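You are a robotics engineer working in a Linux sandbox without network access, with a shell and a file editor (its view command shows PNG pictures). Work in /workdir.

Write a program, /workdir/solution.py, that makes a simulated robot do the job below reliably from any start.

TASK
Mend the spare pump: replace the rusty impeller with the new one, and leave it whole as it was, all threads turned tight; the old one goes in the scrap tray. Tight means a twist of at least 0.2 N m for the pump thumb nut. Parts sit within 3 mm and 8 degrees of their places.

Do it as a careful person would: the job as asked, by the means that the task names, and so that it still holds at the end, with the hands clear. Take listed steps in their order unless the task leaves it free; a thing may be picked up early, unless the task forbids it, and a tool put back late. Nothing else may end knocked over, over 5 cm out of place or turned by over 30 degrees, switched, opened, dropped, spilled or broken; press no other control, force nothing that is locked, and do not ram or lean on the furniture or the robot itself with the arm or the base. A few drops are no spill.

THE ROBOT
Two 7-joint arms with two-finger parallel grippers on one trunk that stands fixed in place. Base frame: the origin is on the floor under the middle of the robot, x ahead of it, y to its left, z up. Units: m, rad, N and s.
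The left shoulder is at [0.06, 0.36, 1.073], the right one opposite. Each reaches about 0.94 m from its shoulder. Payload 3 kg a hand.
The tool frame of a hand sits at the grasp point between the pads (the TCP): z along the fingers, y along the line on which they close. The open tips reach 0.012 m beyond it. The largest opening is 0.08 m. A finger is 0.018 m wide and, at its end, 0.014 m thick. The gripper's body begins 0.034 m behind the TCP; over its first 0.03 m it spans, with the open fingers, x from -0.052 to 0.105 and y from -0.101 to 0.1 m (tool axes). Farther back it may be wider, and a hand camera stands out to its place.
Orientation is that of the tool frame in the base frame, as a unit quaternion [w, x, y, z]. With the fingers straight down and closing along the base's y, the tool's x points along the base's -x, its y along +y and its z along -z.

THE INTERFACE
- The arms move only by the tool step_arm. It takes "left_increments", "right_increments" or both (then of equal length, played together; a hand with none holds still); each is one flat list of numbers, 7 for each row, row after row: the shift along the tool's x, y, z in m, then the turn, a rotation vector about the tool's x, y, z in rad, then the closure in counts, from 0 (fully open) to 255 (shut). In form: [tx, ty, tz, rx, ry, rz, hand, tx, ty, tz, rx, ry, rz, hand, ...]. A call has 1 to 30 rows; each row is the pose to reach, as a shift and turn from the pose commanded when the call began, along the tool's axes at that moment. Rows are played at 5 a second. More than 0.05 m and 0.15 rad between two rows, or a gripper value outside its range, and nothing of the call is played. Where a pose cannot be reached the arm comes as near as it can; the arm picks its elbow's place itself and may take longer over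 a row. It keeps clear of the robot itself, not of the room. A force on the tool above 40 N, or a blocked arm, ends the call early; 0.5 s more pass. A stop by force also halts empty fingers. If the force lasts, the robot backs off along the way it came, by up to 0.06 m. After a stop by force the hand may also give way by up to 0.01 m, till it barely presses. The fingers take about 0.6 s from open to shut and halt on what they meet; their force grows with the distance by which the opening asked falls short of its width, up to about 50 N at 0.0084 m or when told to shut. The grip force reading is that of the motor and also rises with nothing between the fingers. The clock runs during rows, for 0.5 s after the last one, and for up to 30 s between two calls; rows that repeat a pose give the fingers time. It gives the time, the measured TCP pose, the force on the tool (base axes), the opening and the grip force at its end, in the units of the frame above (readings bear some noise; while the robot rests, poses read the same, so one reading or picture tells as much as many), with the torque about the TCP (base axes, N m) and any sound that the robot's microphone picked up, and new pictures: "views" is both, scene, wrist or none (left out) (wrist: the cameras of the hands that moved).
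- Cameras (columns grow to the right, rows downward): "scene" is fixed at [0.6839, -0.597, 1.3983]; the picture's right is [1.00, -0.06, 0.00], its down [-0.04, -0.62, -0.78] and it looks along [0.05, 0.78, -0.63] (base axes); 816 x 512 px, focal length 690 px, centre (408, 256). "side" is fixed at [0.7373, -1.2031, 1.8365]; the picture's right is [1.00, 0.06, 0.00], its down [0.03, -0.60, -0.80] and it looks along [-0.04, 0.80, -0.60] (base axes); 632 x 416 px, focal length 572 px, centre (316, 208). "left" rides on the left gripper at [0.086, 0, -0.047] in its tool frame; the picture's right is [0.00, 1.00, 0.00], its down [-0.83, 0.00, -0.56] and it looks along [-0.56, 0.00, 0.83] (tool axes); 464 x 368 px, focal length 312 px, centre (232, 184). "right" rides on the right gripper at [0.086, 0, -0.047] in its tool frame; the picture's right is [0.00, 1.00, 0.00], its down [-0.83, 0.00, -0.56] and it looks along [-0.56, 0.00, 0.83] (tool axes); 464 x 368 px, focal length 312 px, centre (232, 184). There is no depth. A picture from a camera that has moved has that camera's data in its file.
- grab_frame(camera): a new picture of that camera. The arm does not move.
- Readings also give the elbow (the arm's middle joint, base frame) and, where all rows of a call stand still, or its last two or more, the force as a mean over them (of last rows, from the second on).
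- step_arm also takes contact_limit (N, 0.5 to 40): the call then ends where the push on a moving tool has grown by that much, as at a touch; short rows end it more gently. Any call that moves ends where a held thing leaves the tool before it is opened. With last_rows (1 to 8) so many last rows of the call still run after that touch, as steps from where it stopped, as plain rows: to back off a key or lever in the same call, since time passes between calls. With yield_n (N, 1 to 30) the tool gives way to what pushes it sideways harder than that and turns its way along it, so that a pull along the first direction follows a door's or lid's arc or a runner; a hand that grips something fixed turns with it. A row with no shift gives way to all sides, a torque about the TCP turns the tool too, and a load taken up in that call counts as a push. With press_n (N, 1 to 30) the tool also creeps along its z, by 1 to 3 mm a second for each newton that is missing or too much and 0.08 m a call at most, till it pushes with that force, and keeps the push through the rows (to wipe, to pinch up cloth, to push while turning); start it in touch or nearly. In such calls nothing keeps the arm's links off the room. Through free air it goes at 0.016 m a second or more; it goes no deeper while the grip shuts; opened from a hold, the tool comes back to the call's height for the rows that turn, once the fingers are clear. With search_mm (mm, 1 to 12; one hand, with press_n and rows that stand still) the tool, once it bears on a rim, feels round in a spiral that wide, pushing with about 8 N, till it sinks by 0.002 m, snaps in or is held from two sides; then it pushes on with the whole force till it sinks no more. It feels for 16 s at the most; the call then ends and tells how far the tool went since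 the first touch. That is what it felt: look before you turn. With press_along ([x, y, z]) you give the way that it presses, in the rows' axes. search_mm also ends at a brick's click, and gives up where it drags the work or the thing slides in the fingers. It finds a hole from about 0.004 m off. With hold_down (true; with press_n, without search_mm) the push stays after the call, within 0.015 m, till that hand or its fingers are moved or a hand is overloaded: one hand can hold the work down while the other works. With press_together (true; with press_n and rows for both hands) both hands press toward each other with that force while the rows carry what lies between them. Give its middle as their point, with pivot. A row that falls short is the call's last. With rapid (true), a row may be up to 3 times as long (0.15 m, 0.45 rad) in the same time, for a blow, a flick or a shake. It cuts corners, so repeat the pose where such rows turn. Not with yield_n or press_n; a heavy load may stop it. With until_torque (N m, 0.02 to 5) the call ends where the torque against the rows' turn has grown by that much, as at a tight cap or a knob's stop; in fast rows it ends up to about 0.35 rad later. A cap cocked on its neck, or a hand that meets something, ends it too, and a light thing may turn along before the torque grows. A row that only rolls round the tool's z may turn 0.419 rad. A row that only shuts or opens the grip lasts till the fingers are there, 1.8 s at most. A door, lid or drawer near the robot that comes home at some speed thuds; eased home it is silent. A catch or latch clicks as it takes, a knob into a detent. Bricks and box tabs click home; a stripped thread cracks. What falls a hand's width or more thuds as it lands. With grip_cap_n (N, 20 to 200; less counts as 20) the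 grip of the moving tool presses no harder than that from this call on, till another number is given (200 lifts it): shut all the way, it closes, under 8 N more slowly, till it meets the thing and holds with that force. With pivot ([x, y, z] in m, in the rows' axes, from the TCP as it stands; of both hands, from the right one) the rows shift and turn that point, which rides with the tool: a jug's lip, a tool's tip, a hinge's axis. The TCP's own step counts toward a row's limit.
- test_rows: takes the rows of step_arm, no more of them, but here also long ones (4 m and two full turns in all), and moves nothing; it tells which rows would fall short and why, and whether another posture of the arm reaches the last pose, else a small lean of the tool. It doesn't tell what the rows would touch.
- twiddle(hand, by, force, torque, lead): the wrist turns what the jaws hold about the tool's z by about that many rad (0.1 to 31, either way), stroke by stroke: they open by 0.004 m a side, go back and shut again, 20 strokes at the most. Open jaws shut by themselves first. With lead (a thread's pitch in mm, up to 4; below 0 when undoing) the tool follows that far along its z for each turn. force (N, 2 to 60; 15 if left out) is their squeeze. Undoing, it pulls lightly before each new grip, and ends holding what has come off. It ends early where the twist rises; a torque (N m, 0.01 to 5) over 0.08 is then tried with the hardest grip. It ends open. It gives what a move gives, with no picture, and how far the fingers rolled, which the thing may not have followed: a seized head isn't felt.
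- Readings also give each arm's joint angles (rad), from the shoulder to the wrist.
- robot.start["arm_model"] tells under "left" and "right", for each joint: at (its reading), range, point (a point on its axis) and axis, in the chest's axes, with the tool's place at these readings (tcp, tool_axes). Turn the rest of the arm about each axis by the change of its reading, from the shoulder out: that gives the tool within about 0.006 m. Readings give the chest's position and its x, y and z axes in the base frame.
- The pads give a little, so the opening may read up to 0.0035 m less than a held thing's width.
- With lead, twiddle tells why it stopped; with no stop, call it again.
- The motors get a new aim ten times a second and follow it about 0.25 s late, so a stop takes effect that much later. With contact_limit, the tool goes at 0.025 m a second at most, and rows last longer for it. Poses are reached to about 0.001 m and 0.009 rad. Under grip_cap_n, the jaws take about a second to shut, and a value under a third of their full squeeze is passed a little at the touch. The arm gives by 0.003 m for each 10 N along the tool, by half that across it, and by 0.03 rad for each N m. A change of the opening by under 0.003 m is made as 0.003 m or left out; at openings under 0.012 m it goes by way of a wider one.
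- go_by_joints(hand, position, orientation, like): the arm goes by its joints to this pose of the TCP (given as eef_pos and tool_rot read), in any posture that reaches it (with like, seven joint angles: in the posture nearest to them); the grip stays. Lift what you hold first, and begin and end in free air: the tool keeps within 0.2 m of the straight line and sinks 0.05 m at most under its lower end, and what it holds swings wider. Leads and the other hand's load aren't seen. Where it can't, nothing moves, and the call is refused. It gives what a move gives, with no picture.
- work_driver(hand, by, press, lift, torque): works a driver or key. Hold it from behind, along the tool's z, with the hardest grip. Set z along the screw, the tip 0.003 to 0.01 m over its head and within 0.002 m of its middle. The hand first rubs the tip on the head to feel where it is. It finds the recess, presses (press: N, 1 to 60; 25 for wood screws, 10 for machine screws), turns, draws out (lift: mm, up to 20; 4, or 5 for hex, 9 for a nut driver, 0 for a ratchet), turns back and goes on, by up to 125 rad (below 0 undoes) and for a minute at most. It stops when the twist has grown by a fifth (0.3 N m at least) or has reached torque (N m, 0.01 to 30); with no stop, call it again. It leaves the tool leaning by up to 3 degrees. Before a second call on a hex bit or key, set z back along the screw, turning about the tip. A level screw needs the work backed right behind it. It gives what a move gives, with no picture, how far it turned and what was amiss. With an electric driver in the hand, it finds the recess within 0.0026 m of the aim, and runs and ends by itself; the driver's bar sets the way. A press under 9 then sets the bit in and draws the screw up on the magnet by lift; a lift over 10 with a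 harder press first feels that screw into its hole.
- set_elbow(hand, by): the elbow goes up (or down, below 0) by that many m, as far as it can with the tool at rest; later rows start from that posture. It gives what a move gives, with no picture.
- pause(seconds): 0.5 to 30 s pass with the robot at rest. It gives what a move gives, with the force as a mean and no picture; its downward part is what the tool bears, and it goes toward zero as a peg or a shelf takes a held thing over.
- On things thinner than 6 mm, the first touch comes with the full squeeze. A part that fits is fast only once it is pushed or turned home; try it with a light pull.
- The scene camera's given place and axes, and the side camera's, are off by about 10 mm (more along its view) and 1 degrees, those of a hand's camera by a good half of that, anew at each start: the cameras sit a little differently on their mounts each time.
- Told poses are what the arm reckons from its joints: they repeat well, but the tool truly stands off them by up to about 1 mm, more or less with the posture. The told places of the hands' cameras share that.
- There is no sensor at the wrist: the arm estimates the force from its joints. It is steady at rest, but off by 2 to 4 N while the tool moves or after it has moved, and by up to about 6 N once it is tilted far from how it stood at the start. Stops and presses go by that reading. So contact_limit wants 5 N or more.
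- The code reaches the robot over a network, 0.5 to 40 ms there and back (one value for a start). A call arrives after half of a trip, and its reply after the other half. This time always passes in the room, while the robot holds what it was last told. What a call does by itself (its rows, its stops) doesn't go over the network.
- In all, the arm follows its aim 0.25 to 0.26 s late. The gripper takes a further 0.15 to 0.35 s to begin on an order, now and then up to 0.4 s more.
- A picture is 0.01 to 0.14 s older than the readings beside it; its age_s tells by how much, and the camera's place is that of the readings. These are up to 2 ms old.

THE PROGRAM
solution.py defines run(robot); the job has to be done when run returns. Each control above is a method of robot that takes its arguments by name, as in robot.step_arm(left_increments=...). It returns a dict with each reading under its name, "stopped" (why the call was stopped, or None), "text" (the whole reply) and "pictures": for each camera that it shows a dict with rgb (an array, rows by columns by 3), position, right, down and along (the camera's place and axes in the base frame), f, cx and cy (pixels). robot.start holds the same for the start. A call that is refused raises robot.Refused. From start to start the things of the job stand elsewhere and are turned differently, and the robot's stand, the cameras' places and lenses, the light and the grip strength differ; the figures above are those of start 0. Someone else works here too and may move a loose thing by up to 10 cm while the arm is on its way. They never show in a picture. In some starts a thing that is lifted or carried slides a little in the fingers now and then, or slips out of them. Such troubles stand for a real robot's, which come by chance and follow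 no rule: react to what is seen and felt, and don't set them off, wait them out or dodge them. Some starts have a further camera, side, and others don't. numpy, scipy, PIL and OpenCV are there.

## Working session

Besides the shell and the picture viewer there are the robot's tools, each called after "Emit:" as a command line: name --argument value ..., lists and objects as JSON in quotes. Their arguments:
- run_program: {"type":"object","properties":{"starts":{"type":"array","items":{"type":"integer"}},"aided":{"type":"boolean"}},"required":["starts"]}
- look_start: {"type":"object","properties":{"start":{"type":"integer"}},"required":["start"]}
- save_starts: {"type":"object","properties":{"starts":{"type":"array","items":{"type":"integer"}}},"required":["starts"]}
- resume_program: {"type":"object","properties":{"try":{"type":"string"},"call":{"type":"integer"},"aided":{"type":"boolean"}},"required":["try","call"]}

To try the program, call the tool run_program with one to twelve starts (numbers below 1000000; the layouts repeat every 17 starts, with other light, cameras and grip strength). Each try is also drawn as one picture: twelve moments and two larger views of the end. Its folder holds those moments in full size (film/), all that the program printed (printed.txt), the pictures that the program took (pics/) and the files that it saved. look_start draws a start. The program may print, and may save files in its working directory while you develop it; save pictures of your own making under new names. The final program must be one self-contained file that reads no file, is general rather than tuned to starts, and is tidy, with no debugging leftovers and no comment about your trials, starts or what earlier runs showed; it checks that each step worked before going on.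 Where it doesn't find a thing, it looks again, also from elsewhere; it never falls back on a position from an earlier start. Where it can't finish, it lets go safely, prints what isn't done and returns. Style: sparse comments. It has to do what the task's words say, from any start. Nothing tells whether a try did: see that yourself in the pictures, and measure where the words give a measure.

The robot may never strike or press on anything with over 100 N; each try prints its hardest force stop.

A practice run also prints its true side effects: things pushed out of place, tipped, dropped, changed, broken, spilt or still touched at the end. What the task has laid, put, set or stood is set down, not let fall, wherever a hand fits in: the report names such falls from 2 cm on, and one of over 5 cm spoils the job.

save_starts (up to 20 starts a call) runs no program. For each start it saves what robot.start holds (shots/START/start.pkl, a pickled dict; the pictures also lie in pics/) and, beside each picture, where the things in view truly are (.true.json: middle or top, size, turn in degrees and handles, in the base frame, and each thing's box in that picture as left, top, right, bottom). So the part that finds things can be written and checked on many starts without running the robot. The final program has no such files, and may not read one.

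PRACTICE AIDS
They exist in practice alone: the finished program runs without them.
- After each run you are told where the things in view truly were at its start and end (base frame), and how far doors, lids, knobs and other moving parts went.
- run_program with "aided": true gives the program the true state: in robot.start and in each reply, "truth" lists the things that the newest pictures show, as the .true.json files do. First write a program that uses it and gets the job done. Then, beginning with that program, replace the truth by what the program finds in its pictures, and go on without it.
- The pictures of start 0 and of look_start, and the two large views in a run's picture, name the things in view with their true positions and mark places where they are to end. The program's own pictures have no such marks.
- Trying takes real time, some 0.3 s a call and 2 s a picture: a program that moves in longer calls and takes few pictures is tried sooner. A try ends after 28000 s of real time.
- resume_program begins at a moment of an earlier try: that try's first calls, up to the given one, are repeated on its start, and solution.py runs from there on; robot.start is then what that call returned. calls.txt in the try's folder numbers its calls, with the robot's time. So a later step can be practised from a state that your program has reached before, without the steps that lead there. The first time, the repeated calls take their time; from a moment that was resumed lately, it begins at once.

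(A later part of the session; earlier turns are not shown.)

View /workdir/tmp/a.png

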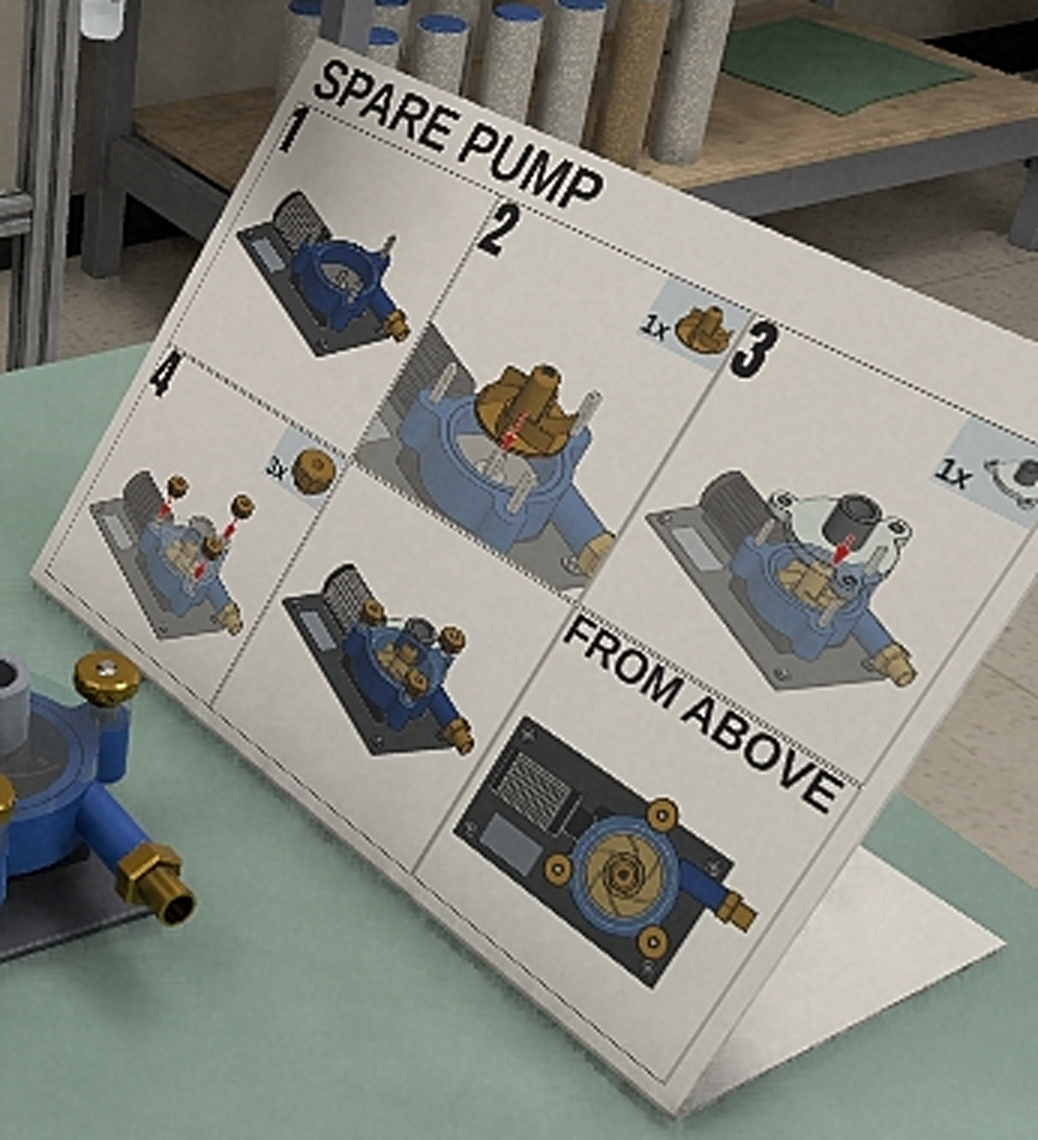

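View /workdir/tmp/b.png

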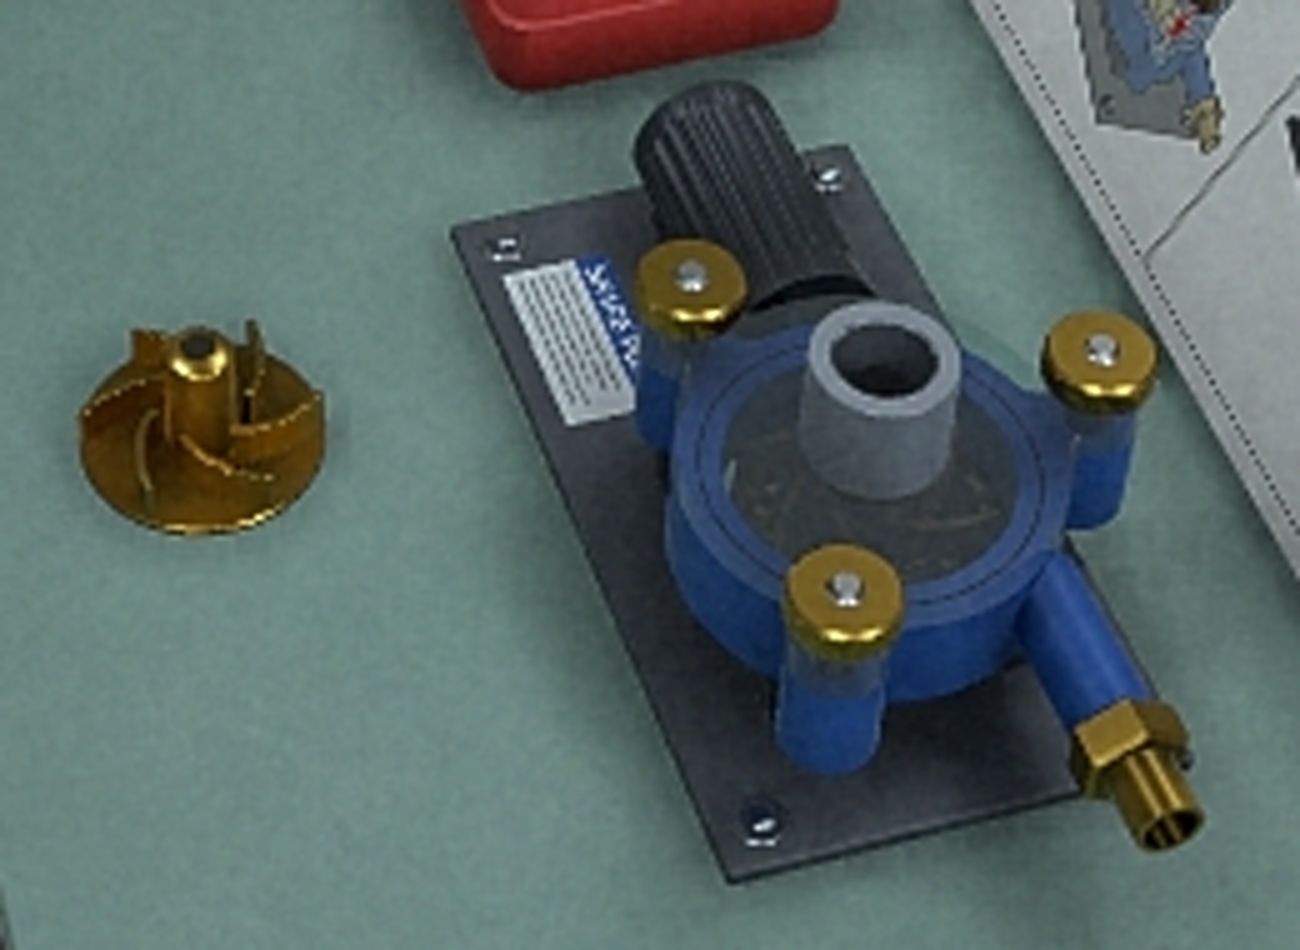

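```bash
cd /workdir; cat > util.py <<'E'
import json,glob,pickle,numpy as np
def load(i): return pickle.load(open(f'shots/{i}/start.pkl','rb'))
def truth(i):
    th={}
    for f in glob.glob(f'shots/{i}/pics/*.true.json'):
        for t in json.load(open(f))['things']:
            th[(t['name'],tuple(t.get('centre',t.get('top'))))]=t
    out={}
    for k in sorted(th): out.setdefault(k[0],[]).append(th[k])
    return out
E
python3 -c "
from util import *
for i in range(17):
    s=load(i);T=truth(i)
    c=np.array(s['chest position']);A=np.array(s['chest axes'])
    sh={h:c+np.array(s['arm_model'][h]['point'][0])@A for h in ('left','right')}
    print(i,c,sh['left'].round(3),sh['right'].round(3))
    for h in sh:
        print('    ',h,{n:[round(float(np.linalg.norm((np.array(t['centre'])-sh[h])[:2])),3) for t in T[n]] for n in ('pump thumb nut','rusty impeller','new impeller','scrap tray')})
    p=np.array(T['rusty impeller'][0]['centre']);y=np.radians(T['rusty impeller'][0]['yaw'])
    R=np.array([[np.cos(y),np.sin(y)],[-np.sin(y),np.cos(y)]])
    print('     in pump frame',{n:(R@(np.array(T[n][0]['centre'])-p)[:2]).round(3).tolist() for n in ('leaflet','new impeller','scrap tray') if n in T})
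"
```

```text
0 [-0.0000e+00  1.0000e-04  1.0729e+00] [0.06  0.36  1.073] [ 0.06  -0.36   1.073]
     left {'pump thumb nut': [0.688, 0.784, 0.766], 'rusty impeller': [0.745], 'new impeller': [0.857], 'scrap tray': [0.52]}
     right {'pump thumb nut': [0.742, 0.768, 0.838], 'rusty impeller': [0.782], 'new impeller': [0.759], 'scrap tray': [0.785]}
     in pump frame {'new impeller': [0.137, -0.074], 'scrap tray': [-0.26, 0.025]}
1 [1.000e-04 0.000e+00 1.073e+00] [0.06  0.36  1.073] [ 0.06  -0.36   1.073]
     left {'pump thumb nut': [0.762, 0.861, 0.828], 'rusty impeller': [0.816], 'new impeller': [0.692], 'scrap tray': [0.569]}
     right {'pump thumb nut': [0.673, 0.716, 0.773], 'rusty impeller': [0.719], 'new impeller': [0.555], 'scrap tray': [0.683]}
     in pump frame {'leaflet': [-0.084, 0.258], 'new impeller': [-0.11, -0.133], 'scrap tray': [-0.26, 0.025]}
2 [0.    0.    1.073] [0.06  0.36  1.073] [ 0.06  -0.36   1.073]
     left {'pump thumb nut': [0.705, 0.805, 0.768], 'rusty impeller': [0.759], 'new impeller': [0.787], 'scrap tray': [0.507]}
     right {'pump thumb nut': [0.609, 0.648, 0.708], 'rusty impeller': [0.654], 'new impeller': [0.555], 'scrap tray': [0.632]}
     in pump frame {'leaflet': [-0.061, 0.252], 'new impeller': [0.034, -0.126], 'scrap tray': [-0.26, 0.025]}
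3 [-0.0000e+00  1.0000e-04  1.0732e+00] [0.06  0.36  1.073] [ 0.06  -0.36   1.073]
     left {'pump thumb nut': [0.755, 0.856, 0.818], 'rusty impeller': [0.809], 'new impeller': [0.927], 'scrap tray': [0.555]}
     right {'pump thumb nut': [0.627, 0.673, 0.727], 'rusty impeller': [0.675], 'new impeller': [0.67], 'scrap tray': [0.633]}
     in pump frame {'leaflet': [0.052, 0.209], 'new impeller': [0.124, -0.083], 'scrap tray': [-0.261, 0.025]}
4 [-0.0000e+00  1.0000e-04  1.0731e+00] [0.06  0.36  1.073] [ 0.06  -0.36   1.073]
     left {'pump thumb nut': [0.663, 0.762, 0.732], 'rusty impeller': [0.718], 'new impeller': [0.588], 'scrap tray': [0.475]}
     right {'pump thumb nut': [0.644, 0.673, 0.741], 'rusty impeller': [0.685], 'new impeller': [0.527], 'scrap tray': [0.686]}
     in pump frame {'leaflet': [-0.015, 0.237], 'new impeller': [-0.115, -0.136], 'scrap tray': [-0.26, 0.025]}
5 [ 2.000e-04 -2.000e-04  1.073e+00] [0.06  0.36  1.073] [ 0.06  -0.36   1.073]
     left {'pump thumb nut': [0.747, 0.685, 0.785], 'rusty impeller': [0.738], 'new impeller': [0.865], 'scrap tray': [0.639]}
     right {'pump thumb nut': [0.598, 0.641, 0.697], 'rusty impeller': [0.644], 'new impeller': [0.624], 'scrap tray': [0.808]}
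     in pump frame {'leaflet': [-0.072, 0.201], 'new impeller': [0.16, 0.029], 'scrap tray': [-0.26, 0.025]}
6 [0.    0.    1.073] [0.06  0.36  1.073] [ 0.06  -0.36   1.073]
     left {'pump thumb nut': [0.663, 0.762, 0.732], 'rusty impeller': [0.718], 'new impeller': [0.605], 'scrap tray': [0.475]}
     right {'pump thumb nut': [0.644, 0.673, 0.74], 'rusty impeller': [0.685], 'new impeller': [0.521], 'scrap tray': [0.686]}
     in pump frame {'leaflet': [-0.008, 0.207], 'new impeller': [-0.098, -0.144], 'scrap tray': [-0.26, 0.025]}
7 [0.0000e+00 1.0000e-04 1.0732e+00] [0.06  0.36  1.073] [ 0.06  -0.36   1.073]
     left {'pump thumb nut': [0.755, 0.856, 0.818], 'rusty impeller': [0.809], 'new impeller': [0.988], 'scrap tray': [0.555]}
     right {'pump thumb nut': [0.627, 0.673, 0.727], 'rusty impeller': [0.675], 'new impeller': [0.736], 'scrap tray': [0.633]}
     in pump frame {'new impeller': [0.184, -0.047], 'scrap tray': [-0.261, 0.025]}
8 [-0.000e+00 -2.000e-04  1.073e+00] [0.06  0.36  1.073] [ 0.06  -0.36   1.073]
     left {'pump thumb nut': [0.711, 0.81, 0.78], 'rusty impeller': [0.766], 'new impeller': [0.999], 'scrap tray': [0.521]}
     right {'pump thumb nut': [0.657, 0.693, 0.756], 'rusty impeller': [0.7], 'new impeller': [0.797], 'scrap tray': [0.682]}
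     in pump frame {'leaflet': [-0.117, 0.199], 'new impeller': [0.24, -0.022], 'scrap tray': [-0.26, 0.025]}
9 [-1.0000e-04  0.0000e+00  1.0728e+00] [0.06  0.36  1.073] [ 0.06  -0.36   1.073]
     left {'pump thumb nut': [0.77, 0.869, 0.842], 'rusty impeller': [0.826], 'new impeller': [0.927], 'scrap tray': [0.586]}
     right {'pump thumb nut': [0.72, 0.76, 0.819], 'rusty impeller': [0.765], 'new impeller': [0.717], 'scrap tray': [0.733]}
     in pump frame {'leaflet': [-0.069, 0.228], 'new impeller': [0.122, -0.122], 'scrap tray': [-0.26, 0.025]}
10 [-1.0000e-04  1.0000e-04  1.0731e+00] [0.06  0.36  1.073] [ 0.06  -0.36   1.073]
     left {'pump thumb nut': [0.706, 0.806, 0.768], 'rusty impeller': [0.759], 'new impeller': [0.904], 'scrap tray': [0.507]}
     right {'pump thumb nut': [0.609, 0.648, 0.708], 'rusty impeller': [0.654], 'new impeller': [0.706], 'scrap tray': [0.632]}
     in pump frame {'leaflet': [-0.071, 0.202], 'new impeller': [0.148, -0.02], 'scrap tray': [-0.26, 0.025]}
11 [0.0000e+00 1.0000e-04 1.0732e+00] [0.06  0.36  1.073] [ 0.06  -0.36   1.073]
     left {'pump thumb nut': [0.614, 0.713, 0.684], 'rusty impeller': [0.669], 'new impeller': [0.847], 'scrap tray': [0.429]}
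     right {'pump thumb nut': [0.635, 0.657, 0.729], 'rusty impeller': [0.672], 'new impeller': [0.732], 'scrap tray': [0.692]}
     in pump frame {'new impeller': [0.182, -0.001], 'scrap tray': [-0.26, 0.025]}
12 [-2.000e-04  0.000e+00  1.073e+00] [0.06  0.36  1.073] [ 0.06  -0.36   1.073]
     left {'pump thumb nut': [0.706, 0.806, 0.768], 'rusty impeller': [0.759], 'new impeller': [0.858], 'scrap tray': [0.507]}
     right {'pump thumb nut': [0.609, 0.648, 0.708], 'rusty impeller': [0.654], 'new impeller': [0.581], 'scrap tray': [0.633]}
     in pump frame {'leaflet': [0.027, 0.236], 'new impeller': [0.105, -0.141], 'scrap tray': [-0.26, 0.025]}
13 [-0.0000e+00 -1.0000e-04  1.0729e+00] [0.06  0.36  1.073] [ 0.06  -0.36   1.073]
     left {'pump thumb nut': [0.663, 0.762, 0.732], 'rusty impeller': [0.717], 'new impeller': [0.93], 'scrap tray': [0.475]}
     right {'pump thumb nut': [0.644, 0.673, 0.741], 'rusty impeller': [0.685], 'new impeller': [0.768], 'scrap tray': [0.686]}
     in pump frame {'leaflet': [-0.128, 0.224], 'new impeller': [0.218, -0.008], 'scrap tray': [-0.26, 0.025]}
14 [-0.0000e+00  1.0000e-04  1.0731e+00] [0.06  0.36  1.073] [ 0.06  -0.36   1.073]
     left {'pump thumb nut': [0.77, 0.869, 0.842], 'rusty impeller': [0.826], 'new impeller': [0.893], 'scrap tray': [0.586]}
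     right {'pump thumb nut': [0.72, 0.76, 0.819], 'rusty impeller': [0.765], 'new impeller': [0.685], 'scrap tray': [0.733]}
     in pump frame {'leaflet': [-0.112, 0.201], 'new impeller': [0.089, -0.139], 'scrap tray': [-0.26, 0.025]}
15 [-1.0000e-04 -0.0000e+00  1.0731e+00] [0.06  0.36  1.073] [ 0.06  -0.36   1.073]
     left {'pump thumb nut': [0.712, 0.811, 0.78], 'rusty impeller': [0.767], 'new impeller': [0.986], 'scrap tray': [0.522]}
     right {'pump thumb nut': [0.657, 0.694, 0.756], 'rusty impeller': [0.701], 'new impeller': [0.704], 'scrap tray': [0.682]}
     in pump frame {'new impeller': [0.233, -0.14], 'scrap tray': [-0.26, 0.024]}
16 [-0.000e+00  1.000e-04  1.073e+00] [0.06  0.36  1.073] [ 0.06  -0.36   1.073]
     left {'pump thumb nut': [0.711, 0.811, 0.78], 'rusty impeller': [0.766], 'new impeller': [0.997], 'scrap tray': [0.521]}
     right {'pump thumb nut': [0.657, 0.693, 0.756], 'rusty impeller': [0.7], 'new impeller': [0.756], 'scrap tray': [0.682]}
     in pump frame {'new impeller': [0.243, -0.077], 'scrap tray': [-0.26, 0.025]}
```

Emit:
save_starts --starts '[17,18,19,20,21,22,23,24,25,26,27,28,29,30,31,32,33]'

```text
shots/17: start.pkl, pics/000_scene.true.json, pics/000_right.true.json, pics/000_left.true.json, pics/000_side.true.json
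shots/18: start.pkl, pics/000_scene.true.json, pics/000_right.true.json, pics/000_left.true.json, pics/000_side.true.json
shots/19: start.pkl, pics/000_scene.true.json, pics/000_right.true.json, pics/000_left.true.json, pics/000_side.true.json
shots/20: start.pkl, pics/000_scene.true.json, pics/000_right.true.json, pics/000_left.true.json, pics/000_side.true.json
shots/21: start.pkl, pics/000_scene.true.json, pics/000_right.true.json, pics/000_left.true.json, pics/000_side.true.json
shots/22: start.pkl, pics/000_scene.true.json, pics/000_right.true.json, pics/000_left.true.json, pics/000_side.true.json
shots/23: start.pkl, pics/000_scene.true.json, pics/000_right.true.json, pics/000_left.true.json, pics/000_side.true.json
shots/24: start.pkl, pics/000_scene.true.json, pics/000_right.true.json, pics/000_left.true.json, pics/000_side.true.json
shots/25: start.pkl, pics/000_scene.true.json, pics/000_right.true.json, pics/000_left.true.json, pics/000_side.true.json
shots/26: start.pkl, pics/000_scene.true.json, pics/000_right.true.json, pics/000_left.true.json, pics/000_side.true.json
shots/27: start.pkl, pics/000_scene.true.json, pics/000_right.true.json, pics/000_left.true.json, pics/000_side.true.json
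shots/28: start.pkl, pics/000_scene.true.json, pics/000_right.true.json, pics/000_left.true.json, pics/000_side.true.json
shots/29: start.pkl, pics/000_scene.true.json, pics/000_right.true.json, pics/000_left.true.json, pics/000_side.true.json
shots/30: start.pkl, pics/000_scene.true.json, pics/000_right.true.json, pics/000_left.true.json, pics/000_side.true.json
shots/31: start.pkl, pics/000_scene.true.json, pics/000_right.true.json, pics/000_left.true.json, pics/000_side.true.json
shots/32: start.pkl, pics/000_scene.true.json, pics/000_right.true.json, pics/000_left.true.json, pics/000_side.true.json
shots/33: start.pkl, pics/000_scene.true.json, pics/000_right.true.json, pics/000_left.true.json, pics/000_side.true.json
```

```bash
cd /workdir; python3 -c "
from util import *
for i in range(17):
  for j in (i,i+17):
    s=load(j);T=truth(j)
    print(j,list(s['pictures']),s['pictures']['scene']['position'],s['right_eef_pos'],[(T[n][0]['centre'],T[n][0]['yaw']) for n in ('rusty impeller','new impeller','leaflet') if n in T])
"
python3 -c "
from util import *
import cv2
ims=[]
for i in range(17):
    s=load(i)
    for h in ('right','left'):
        im=s['pictures'][h]['rgb'][:,:,::-1].copy()
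        cv2.putText(im,f'{i}{h[0]}',(10,40),0,1.2,(0,255,255),2)
        ims.append(cv2.resize(im,None,fx=.65,fy=.65,interpolation=cv2.INTER_AREA))
ims+=[ims[0]*0]*2
cv2.imwrite('tmp/w.png',np.vstack([np.hstack(ims[j*6:j*6+6]) for j in range(6)]))
"
```

```text
0 ['scene', 'right', 'left', 'side'] [ 0.6839 -0.597   1.3983] [0.5353, -0.1991, 1.074] [([0.732, 0.039, 0.791], -45.0), ([0.777, -0.11, 0.758], -174.0)]
17 ['scene', 'right', 'left', 'side'] [ 0.7952 -0.58    1.3963] [0.4948, -0.1365, 1.0602] [([0.732, 0.039, 0.791], -45.0), ([0.777, -0.11, 0.758], -174.0)]
1 ['scene', 'right', 'left', 'side'] [ 0.9678 -0.6434  1.3363] [0.5517, -0.2417, 1.1103] [([0.732, -0.103, 0.791], -45.0), ([0.56, -0.119, 0.758], -129.0), ([0.855, 0.139, 0.873], -46.0)]
18 ['scene', 'right', 'left', 'side'] [ 0.7354 -0.6967  1.4235] [0.5623, -0.2439, 1.0178] [([0.732, -0.103, 0.791], -45.0), ([0.56, -0.119, 0.758], -129.0), ([0.855, 0.139, 0.873], -46.0)]
2 ['scene', 'right', 'left', 'side'] [ 0.7715 -0.7935  1.8158] [0.5065, -0.2676, 1.1067] [([0.661, -0.103, 0.791], -45.0), ([0.596, -0.216, 0.758], -163.0), ([0.796, 0.118, 0.873], -44.0)]
19 ['scene', 'right', 'left', 'side'] [-0.1098  0.1609  1.3887] [0.4299, -0.3157, 1.1179] [([0.661, -0.103, 0.791], -45.0), ([0.596, -0.216, 0.758], -163.0), ([0.796, 0.118, 0.873], -44.0)]
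3 ['scene', 'right', 'left', 'side'] [0.0652 0.0649 1.509 ] [0.5023, -0.3869, 1.0819] [([0.697, -0.138, 0.791], -45.0), ([0.726, -0.285, 0.758], 115.0), ([0.881, -0.027, 0.873], -48.0)]
20 ['scene', 'right', 'left', 'side'] [ 0.7482 -0.8072  1.8647] [0.4511, -0.3164, 1.032] [([0.696, -0.138, 0.791], -45.0), ([0.726, -0.286, 0.758], 115.0), ([0.881, -0.027, 0.873], -48.0)]
4 ['scene', 'right', 'left', 'side'] [ 1.1172 -0.0565  1.4443] [0.5919, -0.273, 1.0456] [([0.661, -0.032, 0.791], -45.0), ([0.484, -0.047, 0.758], 18.0), ([0.818, 0.146, 0.873], -51.0)]
21 ['scene', 'right', 'left', 'side'] [-0.1378  0.0238  1.8685] [0.6398, -0.2434, 1.082] [([0.661, -0.032, 0.791], -45.0), ([0.484, -0.047, 0.758], 18.0), ([0.818, 0.146, 0.873], -51.0)]
5 ['scene', 'right', 'left', 'side'] [ 0.2608 -0.5386  1.484 ] [0.6139, -0.302, 1.0754] [([0.645, -0.09, 0.791], -90.0), ([0.674, -0.25, 0.758], 63.0), ([0.846, -0.018, 0.873], -88.0)]
22 ['scene', 'right', 'left', 'side'] [ 1.1524 -0.3261  1.3813] [0.435, -0.2861, 1.0388] [([0.645, -0.09, 0.791], -90.0), ([0.674, -0.25, 0.758], 63.0)]
6 ['scene', 'right', 'left', 'side'] [ 0.8248 -0.5822  1.4546] [0.504, -0.2535, 1.1122] [([0.661, -0.032, 0.791], -45.0), ([0.49, -0.065, 0.758], -80.0), ([0.802, 0.12, 0.873], -47.0)]
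23 ['scene', 'right', 'left', 'side'] [0.0171 0.0438 1.5603] [0.4891, -0.2033, 1.0989] [([0.661, -0.032, 0.791], -45.0), ([0.49, -0.065, 0.758], -80.0), ([0.802, 0.12, 0.873], -47.0)]
7 ['scene', 'right', 'left', 'side'] [ 0.6788 -0.81    1.4182] [0.4687, -0.3468, 1.0926] [([0.697, -0.138, 0.791], -45.0), ([0.794, -0.301, 0.758], 132.0)]
24 ['scene', 'right', 'left', 'side'] [ 0.7837 -0.7002  1.5273] [0.477, -0.3823, 1.0557] [([0.697, -0.138, 0.791], -45.0), ([0.794, -0.301, 0.758], 132.0)]
8 ['scene', 'right', 'left', 'side'] [-0.0668 -0.1311  1.4033] [0.5056, -0.2384, 1.0961] [([0.696, -0.067, 0.791], -45.0), ([0.85, -0.252, 0.758], -105.0), ([0.754, 0.156, 0.873], -45.0)]
25 ['scene', 'right', 'left', 'side'] [-0.2166  0.0869  1.7436] [0.5918, -0.3555, 1.0808] [([0.696, -0.067, 0.791], -45.0), ([0.85, -0.252, 0.758], -105.0), ([0.754, 0.156, 0.873], -45.0)]
9 ['scene', 'right', 'left', 'side'] [ 1.0776 -0.9584  2.1435] [0.4987, -0.2565, 1.0674] [([0.767, -0.067, 0.791], -45.0), ([0.767, -0.24, 0.758], -114.0), ([0.879, 0.143, 0.873], -35.0)]
26 ['scene', 'right', 'left', 'side'] [ 1.0433 -0.5832  1.4115] [0.5668, -0.3709, 1.0749] [([0.767, -0.067, 0.791], -45.0), ([0.767, -0.24, 0.758], -114.0)]
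10 ['scene', 'right', 'left', 'side'] [ 0.7276 -0.7948  1.317 ] [0.5019, -0.3393, 1.0852] [([0.661, -0.103, 0.791], -45.0), ([0.752, -0.222, 0.758], 109.0), ([0.753, 0.09, 0.873], -46.0)]
27 ['scene', 'right', 'left', 'side'] [ 0.759  -0.7368  1.3586] [0.4933, -0.2523, 1.0141] [([0.661, -0.103, 0.791], -45.0), ([0.752, -0.222, 0.758], 109.0), ([0.753, 0.09, 0.873], -46.0)]
11 ['scene', 'right', 'left', 'side'] [ 0.8426 -0.5698  1.4904] [0.5068, -0.1433, 1.112] [([0.626, 0.003, 0.791], -45.0), ([0.754, -0.126, 0.758], -125.0)]
28 ['scene', 'right', 'left', 'side'] [-0.0183  0.1418  1.4498] [0.5607, -0.2528, 1.1043] [([0.626, 0.004, 0.791], -45.0), ([0.754, -0.125, 0.758], -125.0), ([0.857, 0.063, 0.873], -44.0)]
12 ['scene', 'right', 'left', 'side'] [ 0.8364 -0.7841  1.3373] [0.4813, -0.2955, 1.0811] [([0.661, -0.103, 0.791], -45.0), ([0.635, -0.277, 0.758], -123.0), ([0.847, 0.045, 0.873], -40.0)]
29 ['scene', 'right', 'left', 'side'] [ 0.9219 -1.0608  1.5609] [0.5127, -0.2874, 1.0948] [([0.661, -0.103, 0.791], -45.0), ([0.635, -0.277, 0.758], -123.0), ([0.847, 0.045, 0.873], -40.0)]
13 ['scene', 'right', 'left', 'side'] [-0.0644  0.018   1.3995] [0.5141, -0.2602, 1.0094] [([0.661, -0.032, 0.791], -45.0), ([0.809, -0.192, 0.758], -71.0), ([0.729, 0.217, 0.873], -45.0)]
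30 ['scene', 'right', 'left', 'side'] [0.0289 0.171  1.4846] [0.6011, -0.2595, 1.0753] [([0.661, -0.032, 0.791], -45.0), ([0.809, -0.192, 0.758], -72.0), ([0.729, 0.217, 0.873], -45.0)]
14 ['scene', 'right', 'left', 'side'] [ 0.7908 -0.7083  1.4347] [0.4945, -0.3182, 1.0685] [([0.767, -0.067, 0.791], -45.0), ([0.732, -0.228, 0.758], 7.0), ([0.83, 0.154, 0.873], -43.0)]
31 ['scene', 'right', 'left', 'side'] [ 0.8361 -0.7497  1.8611] [0.5205, -0.2451, 1.0779] [([0.767, -0.067, 0.791], -45.0), ([0.732, -0.228, 0.758], 7.0), ([0.83, 0.154, 0.873], -43.0)]
15 ['scene', 'right', 'left', 'side'] [ 0.9281 -0.6881  1.4993] [0.5193, -0.3594, 1.0709] [([0.697, -0.067, 0.791], -45.0), ([0.763, -0.331, 0.758], 110.0)]
32 ['scene', 'right', 'left', 'side'] [ 0.653  -0.7893  1.4962] [0.5238, -0.3244, 1.0853] [([0.697, -0.067, 0.791], -45.0), ([0.763, -0.331, 0.758], 110.0)]
16 ['scene', 'right', 'left', 'side'] [ 0.7075 -0.5835  1.603 ] [0.5149, -0.2886, 1.0141] [([0.696, -0.067, 0.791], -45.0), ([0.813, -0.293, 0.758], -20.0)]
33 ['scene', 'right', 'left', 'side'] [-0.0442 -0.0768  1.4266] [0.5648, -0.295, 1.079] [([0.697, -0.067, 0.791], -45.0), ([0.813, -0.293, 0.758], -20.0), ([0.907, 0.071, 0.873], -48.0)]
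```

View /workdir/tmp/w.png

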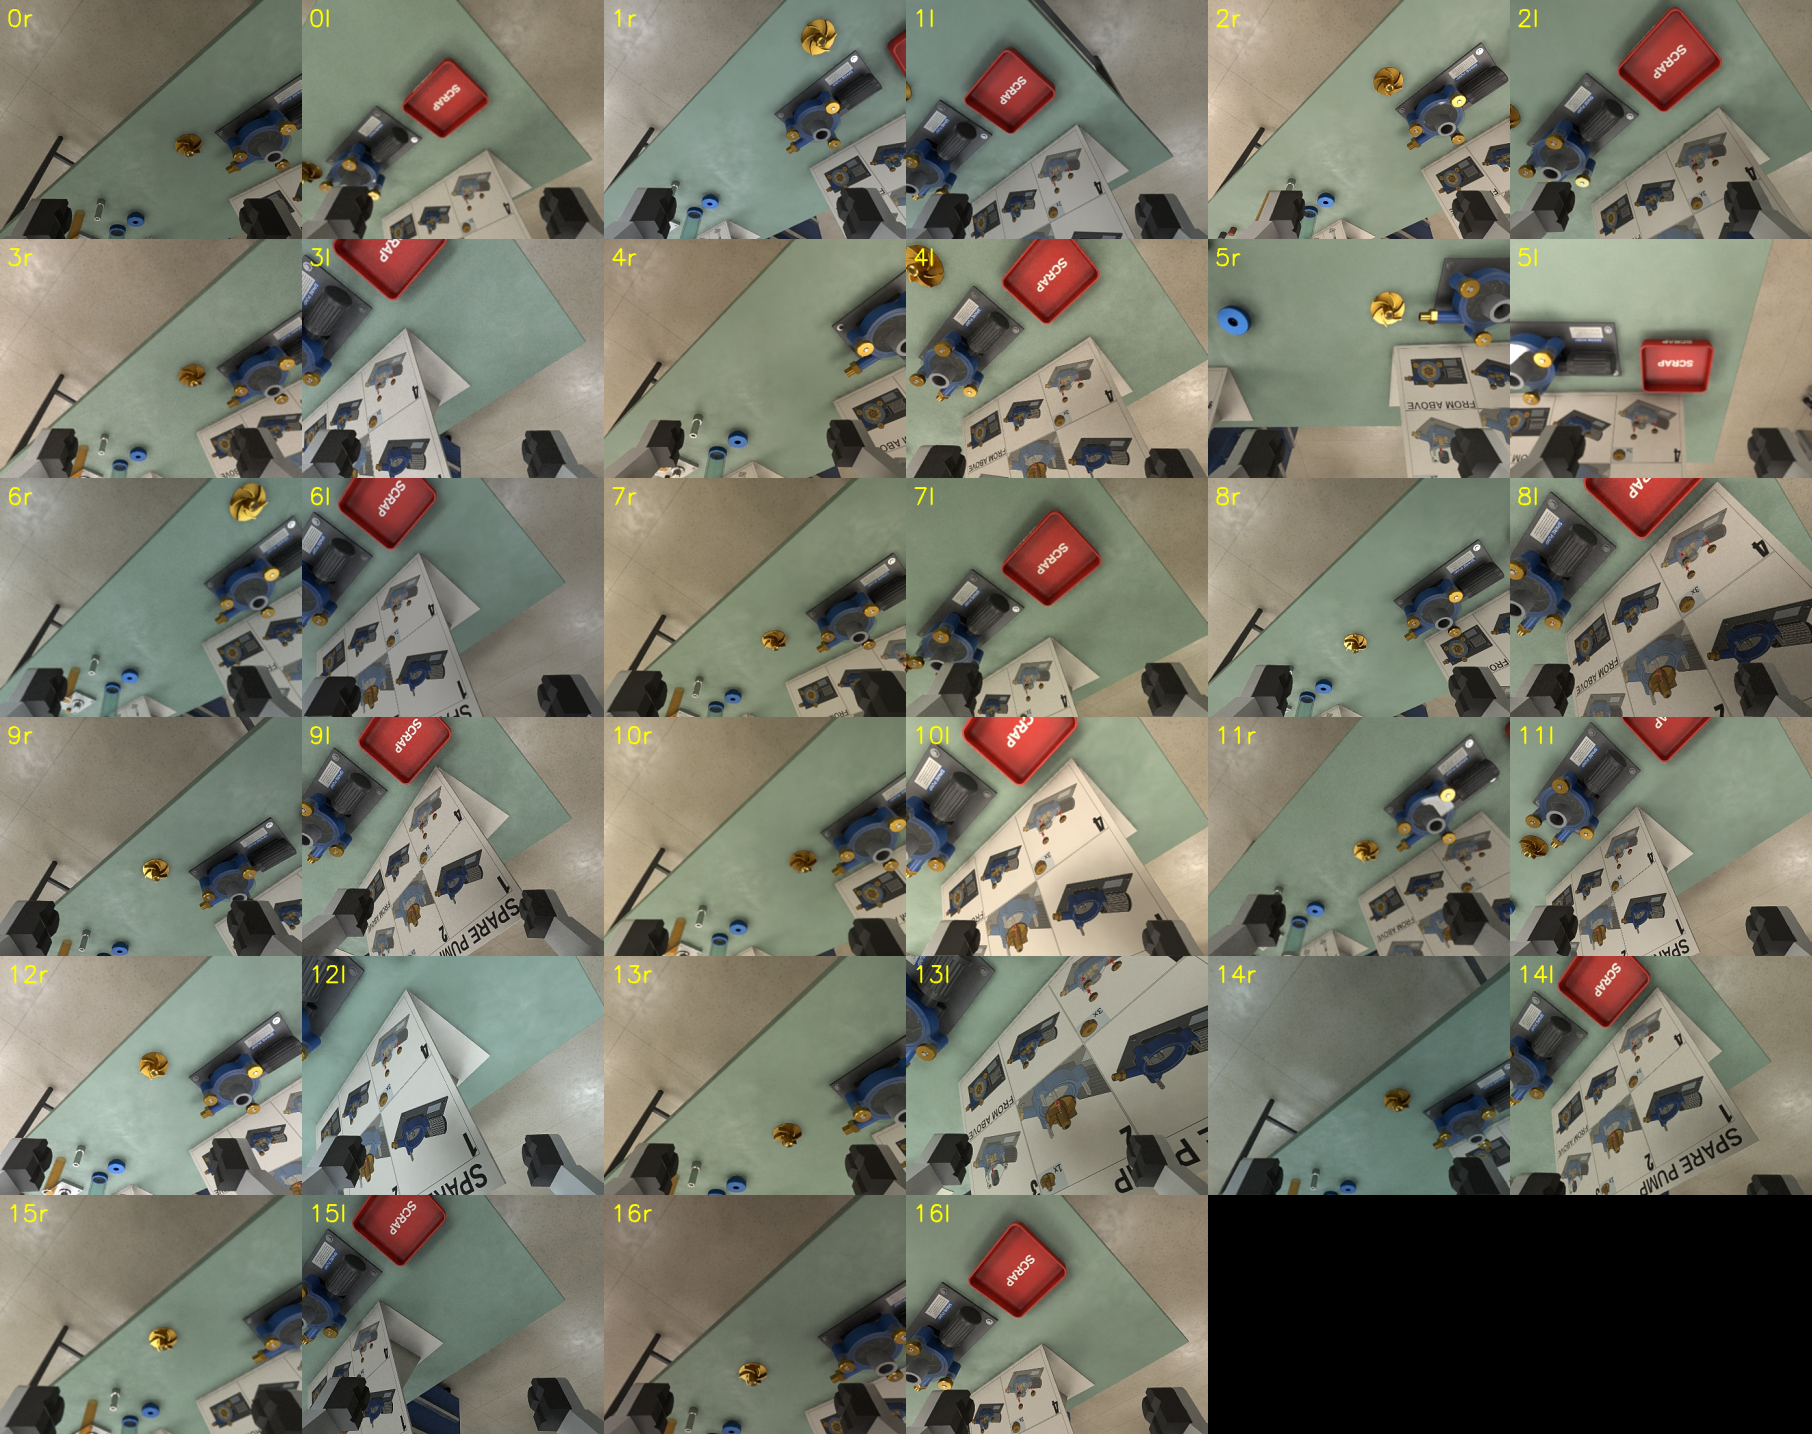

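```bash
cd /workdir; mkdir -p dev; cat > dev/base0.py <<'E'
import numpy as np, pickle, os
from scipy.spatial.transform import Rotation as Rot

def down(yaw):
    return Rot.from_euler('z', yaw).as_matrix() @ np.diag([-1., 1., -1.])

class Arm:
    def __init__(s, robot, name):
        s.r, s.name, s.last, s.grip = robot, name, robot.start, 0
        s.log = []
    @property
    def p(s): return np.array(s.last[s.name + '_eef_pos'])
    @property
    def R(s):
        w, x, y, z = s.last[s.name + '_tool_rot']
        return Rot.from_quat([x, y, z, w]).as_matrix()
    def show(s, tag):
        l, n = s.last, s.name
        e = Rot.from_matrix(s.R @ down(0).T).as_rotvec()
        print(tag, 't', l['time_s'], 'p', l[n + '_eef_pos'], 'rot', np.degrees(e).round(2), 'F', l[n + '_ft_force'], 'M', l[n + '_moment'], 'w', l[n + '_gripper_width'], 'ff', l[n + '_finger_force'], 'stop', l['stopped'])
    def rows(s, p, R, step=0.04, turn=0.12, grip=None):
        d = s.R.T @ (np.array(p) - s.p)
        w = Rot.from_matrix(s.R.T @ R).as_rotvec()
        n = int(max(1, np.ceil(np.linalg.norm(d) / step), np.ceil(np.linalg.norm(w) / turn)))
        if grip is not None: s.grip = grip
        return [[*(d * k / n), *(w * k / n), s.grip] for k in range(1, n + 1)]
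    def play(s, rows, **kw):
        s.last = s.r.step_arm(**{s.name + '_increments': [float(v) for r in rows for v in r]}, **kw)
        return s.last
    def move(s, p, R, step=0.04, grip=None, hold=0, **kw):
        rows = s.rows(p, R, step, grip=grip)
        return s.play(rows + [rows[-1]] * hold, **kw)
    def fingers(s, g, **kw):
        s.grip = g
        return s.play([[0] * 6 + [g]], **kw)
    def snap(s, tag, cam=None):
        r = s.r.grab_frame(camera=cam or s.name)
        s.log.append((tag, r, dict(s.last)))
        return r
E
cat > dev/e1.py <<'E'
def run(robot):
    print(os.getcwd(), os.listdir('.'))
    T = robot.start['truth']
    get = lambda n: [np.array(t['centre']) for t in T if t['name'] == n]
    print(T)
    c = get('rusty impeller')[0]; nuts = get('pump thumb nut'); imp = get('new impeller')[0]
    a = Arm(robot, 'right'); b = Arm(robot, 'left')
    b.move([0.4, 0.4, 1.1], down(0)); b.show('left')
    for k, (dz, yaw) in enumerate([(0.17, 0), (0.12, 0.78), (0.12, -0.5), (0.08, 0.3)]):
        a.move(c + [0, 0, dz], down(yaw)); a.show('view')
        a.move(c + [0, 0, dz], down(yaw)); a.show('view')
        r = a.snap('pump')
    print(r.keys()); print(r['text'])
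    for d in (0.76, 0.79, 0.80, 0.81, 0.82):
        p = np.array([0.06 + d * np.cos(.42), -0.36 + d * np.sin(.42), 0.81])
        r = robot.test_rows(right_increments=[float(v) for r in a.rows(p, down(0.7)) for v in r])
        print(d, r)
    a.move(imp + [0, 0, 0.14], down(0.3)); a.snap('imp')
    a.move(imp + [0, 0, 0.06], down(0.3)); a.snap('imp')
    a.move(imp + [0.07, 0, 0.045], down(0)) if False else None
    a.move(imp + [0.05, -0.05, 0.06], down(-0.78)); a.snap('imp')
    a.move(imp + [0.06, -0.06, 0.04], down(-0.78)); a.snap('imp')
    a.move(imp + [0, 0, 0.14], down(0.3))
    n = min(nuts, key=lambda q: q[1])
    yaw = np.arctan2(*(c - n)[1::-1])
    print('nut', n, yaw)
    yaw = 0.8
    a.move([n[0], n[1], 0.87], down(yaw), grip=110); a.snap('nut')
    a.move([n[0], n[1], 0.835], down(yaw)); a.snap('nut')
    a.move([n[0], n[1], 0.817], down(yaw), step=0.005, contact_limit=8); a.show('at nut'); a.snap('nut'); a.snap('nut', 'scene')
    a.fingers(255, grip_cap_n=20); a.show('shut'); a.snap('nut')
    for k in range(4):
        a.last = robot.twiddle(hand='right', by=-12, force=30, lead=-1.0)
        print(a.last['text']); a.snap('tw')
    a.snap('nut', 'scene')
    pickle.dump(a.log, open('log.pkl', 'wb'))
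E
cat dev/base0.py dev/e1.py > solution.py
```

```text
(no output)
```

Emit:
run_program --starts '[2]' --aided true

```text
start 2: the program ran to its end; ended at 210 s after 45 calls; force stops 0; side effects: sp nut is still touched; picture: runs/003_start2/film.png
truly, at the start (base frame, m): new impeller middle [0.596, -0.216, 0.758], turned -163.0 degrees; clear pump cover middle [0.669, -0.095, 0.812], turned -45.0 degrees; pump thumb nut middle [0.702, -0.062, 0.809], turned -45.0 degrees; pump thumb nut middle [0.605, -0.088, 0.809], turned -45.0 degrees; pump thumb nut middle [0.676, -0.159, 0.809], turned -45.0 degrees; rusty impeller middle [0.661, -0.103, 0.791], turned -45.0 degrees; scrap top [0.495, 0.099, 0.744], turned -45.0 degrees; scrap tray middle [0.495, 0.099, 0.755], turned -45.0 degrees; leaflet middle [0.796, 0.118, 0.873], turned -44.0 degrees
truly, at the end (base frame, m): new impeller middle [0.596, -0.216, 0.758], turned -163.0 degrees; clear pump cover middle [0.669, -0.095, 0.812], turned -45.0 degrees; pump thumb nut middle [0.702, -0.062, 0.809], turned -45.0 degrees; pump thumb nut middle [0.605, -0.088, 0.809], turned -45.0 degrees; pump thumb nut middle [0.676, -0.159, 0.822], turned -36.0 degrees; rusty impeller middle [0.661, -0.103, 0.791], turned -45.0 degrees; scrap top [0.495, 0.099, 0.744], turned -45.0 degrees; leaflet middle [0.796, 0.118, 0.873], turned -44.0 degrees; scrap tray middle [0.495, 0.099, 0.755], turned -45.0 degrees
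s rolled: -12.008
strokes: 5
time_s: 140.9
left_eef_pos: [0.4008, 0.3997, 1.0997]
left_tool_rot: [0.0, 0.001, 1.0, 0.0]
left_ft_force: [1.0, 0.4, -0.7]
left_mean force: [0.88, 0.4, -0.64]
left_moment: [0.05, 0.23, -0.1]
left_gripper_width: 0.0802
left_finger_force: 0.1
left_joint angles: [0.182, -0.696, -0.258, 2.616, -0.176, 1.21, 0.042]
left_elbow: [-0.075, 0.406, 1.3671]
right_eef_pos: [0.6751, -0.1575, 0.825]
right_tool_rot: [0.001, 0.988, -0.157, 0.005]
right_ft_force: [1.3, -1.5, -1.3]
right_mean force: [1.26, -1.55, -1.2]
right_moment: [0.14, 0.28, 0.1]
right_gripper_width: 0.041
right_finger_force: 0.0
right_joint angles: [-0.173, 0.723, 0.532, 1.808, -0.529, 0.749, -2.18]
right_elbow: [0.3262, -0.3639, 1.2628]
chest position: [0.0, 0.0, 1.073]
chest axes: [[1.0, 0.0, 0.0], [0.0, 1.0, 0.0], [0.0, 0.0, 1.0]]
fingers rolled: -12.008
strokes: 5
time_s: 201.5
left_eef_pos: [0.4008, 0.3997, 1.0997]
left_tool_rot: [0.0, 0.001, 1.0, 0.0]
left_ft_force: [1.8, 1.1, -0.9]
left_mean force: [1.85, 1.06, -0.9]
left_moment: [-0.18, 0.2, 0.06]
left_gripper_width: 0.0802
left_finger_force: 0.1
left_joint angles: [0.18, -0.696, -0.258, 2.616, -0.175, 1.21, 0.042]
left_elbow: [-0.075, 0.406, 1.3671]
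right_eef_pos: [0.6756, -0.1581, 0.8292]
right_tool_rot: [0.001, 0.905, -0.424, 0.013]
right_ft_force: [1.6, 0.0, 0.2]
right_mean force: [1.6, -0.03, 0.17]
right_moment: [-0.02, 0.24, 0.23]
right_gripper_width: 0.041
right_finger_force: 0.1
right_joint angles: [-0.079, 0.677, 0.428, 1.826, -0.438, 0.714, -1.667]
right_elbow: [0.318, -0.346, 1.2719]
chest position: [0.0, 0.0, 1.073]
chest axes: [[1.0, 0.0, 0.0], [0.0, 1.0, 0.0], [0.0, 0.0, 1.0]]
fingers rolled: -12.008
strokes: 5
time_s: 209.6
left_eef_pos: [0.4008, 0.3997, 1.0997]
left_tool_rot: [0.0, 0.001, 1.0, 0.0]
left_ft_force: [0.6, 0.3, -0.2]
left_moment: [-0.07, 0.07, 0.12]
left_gripper_width: 0.0802
left_finger_force: 0.1
left_joint angles: [0.18, -0.696, -0.257, 2.616, -0.175, 1.21, 0.042]
left_elbow: [-0.075, 0.406, 1.3671]
right_eef_pos: [0.6758, -0.1577, 0.8348]
right_tool_rot: [0.012, 0.867, 0.498, 0.007]
right_ft_force: [1.0, 0.0, -4.2]
right_moment: [0.09, 0.17, 0.12]
right_gripper_width: 0.0262
right_finger_force: 27.8
right_joint angles: [-0.353, 0.798, 0.752, 1.798, -0.75, 0.833, -3.41]
right_elbow: [0.331, -0.4, 1.251]
chest position: [0.0, 0.0, 1.073]
chest axes: [[1.0, 0.0, 0.0], [0.0, 1.0, 0.0], [0.0, 0.0, 1.0]]
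fingers rolled: -1.92
strokes: 2
stopped: it has come off its thread and is still held
```

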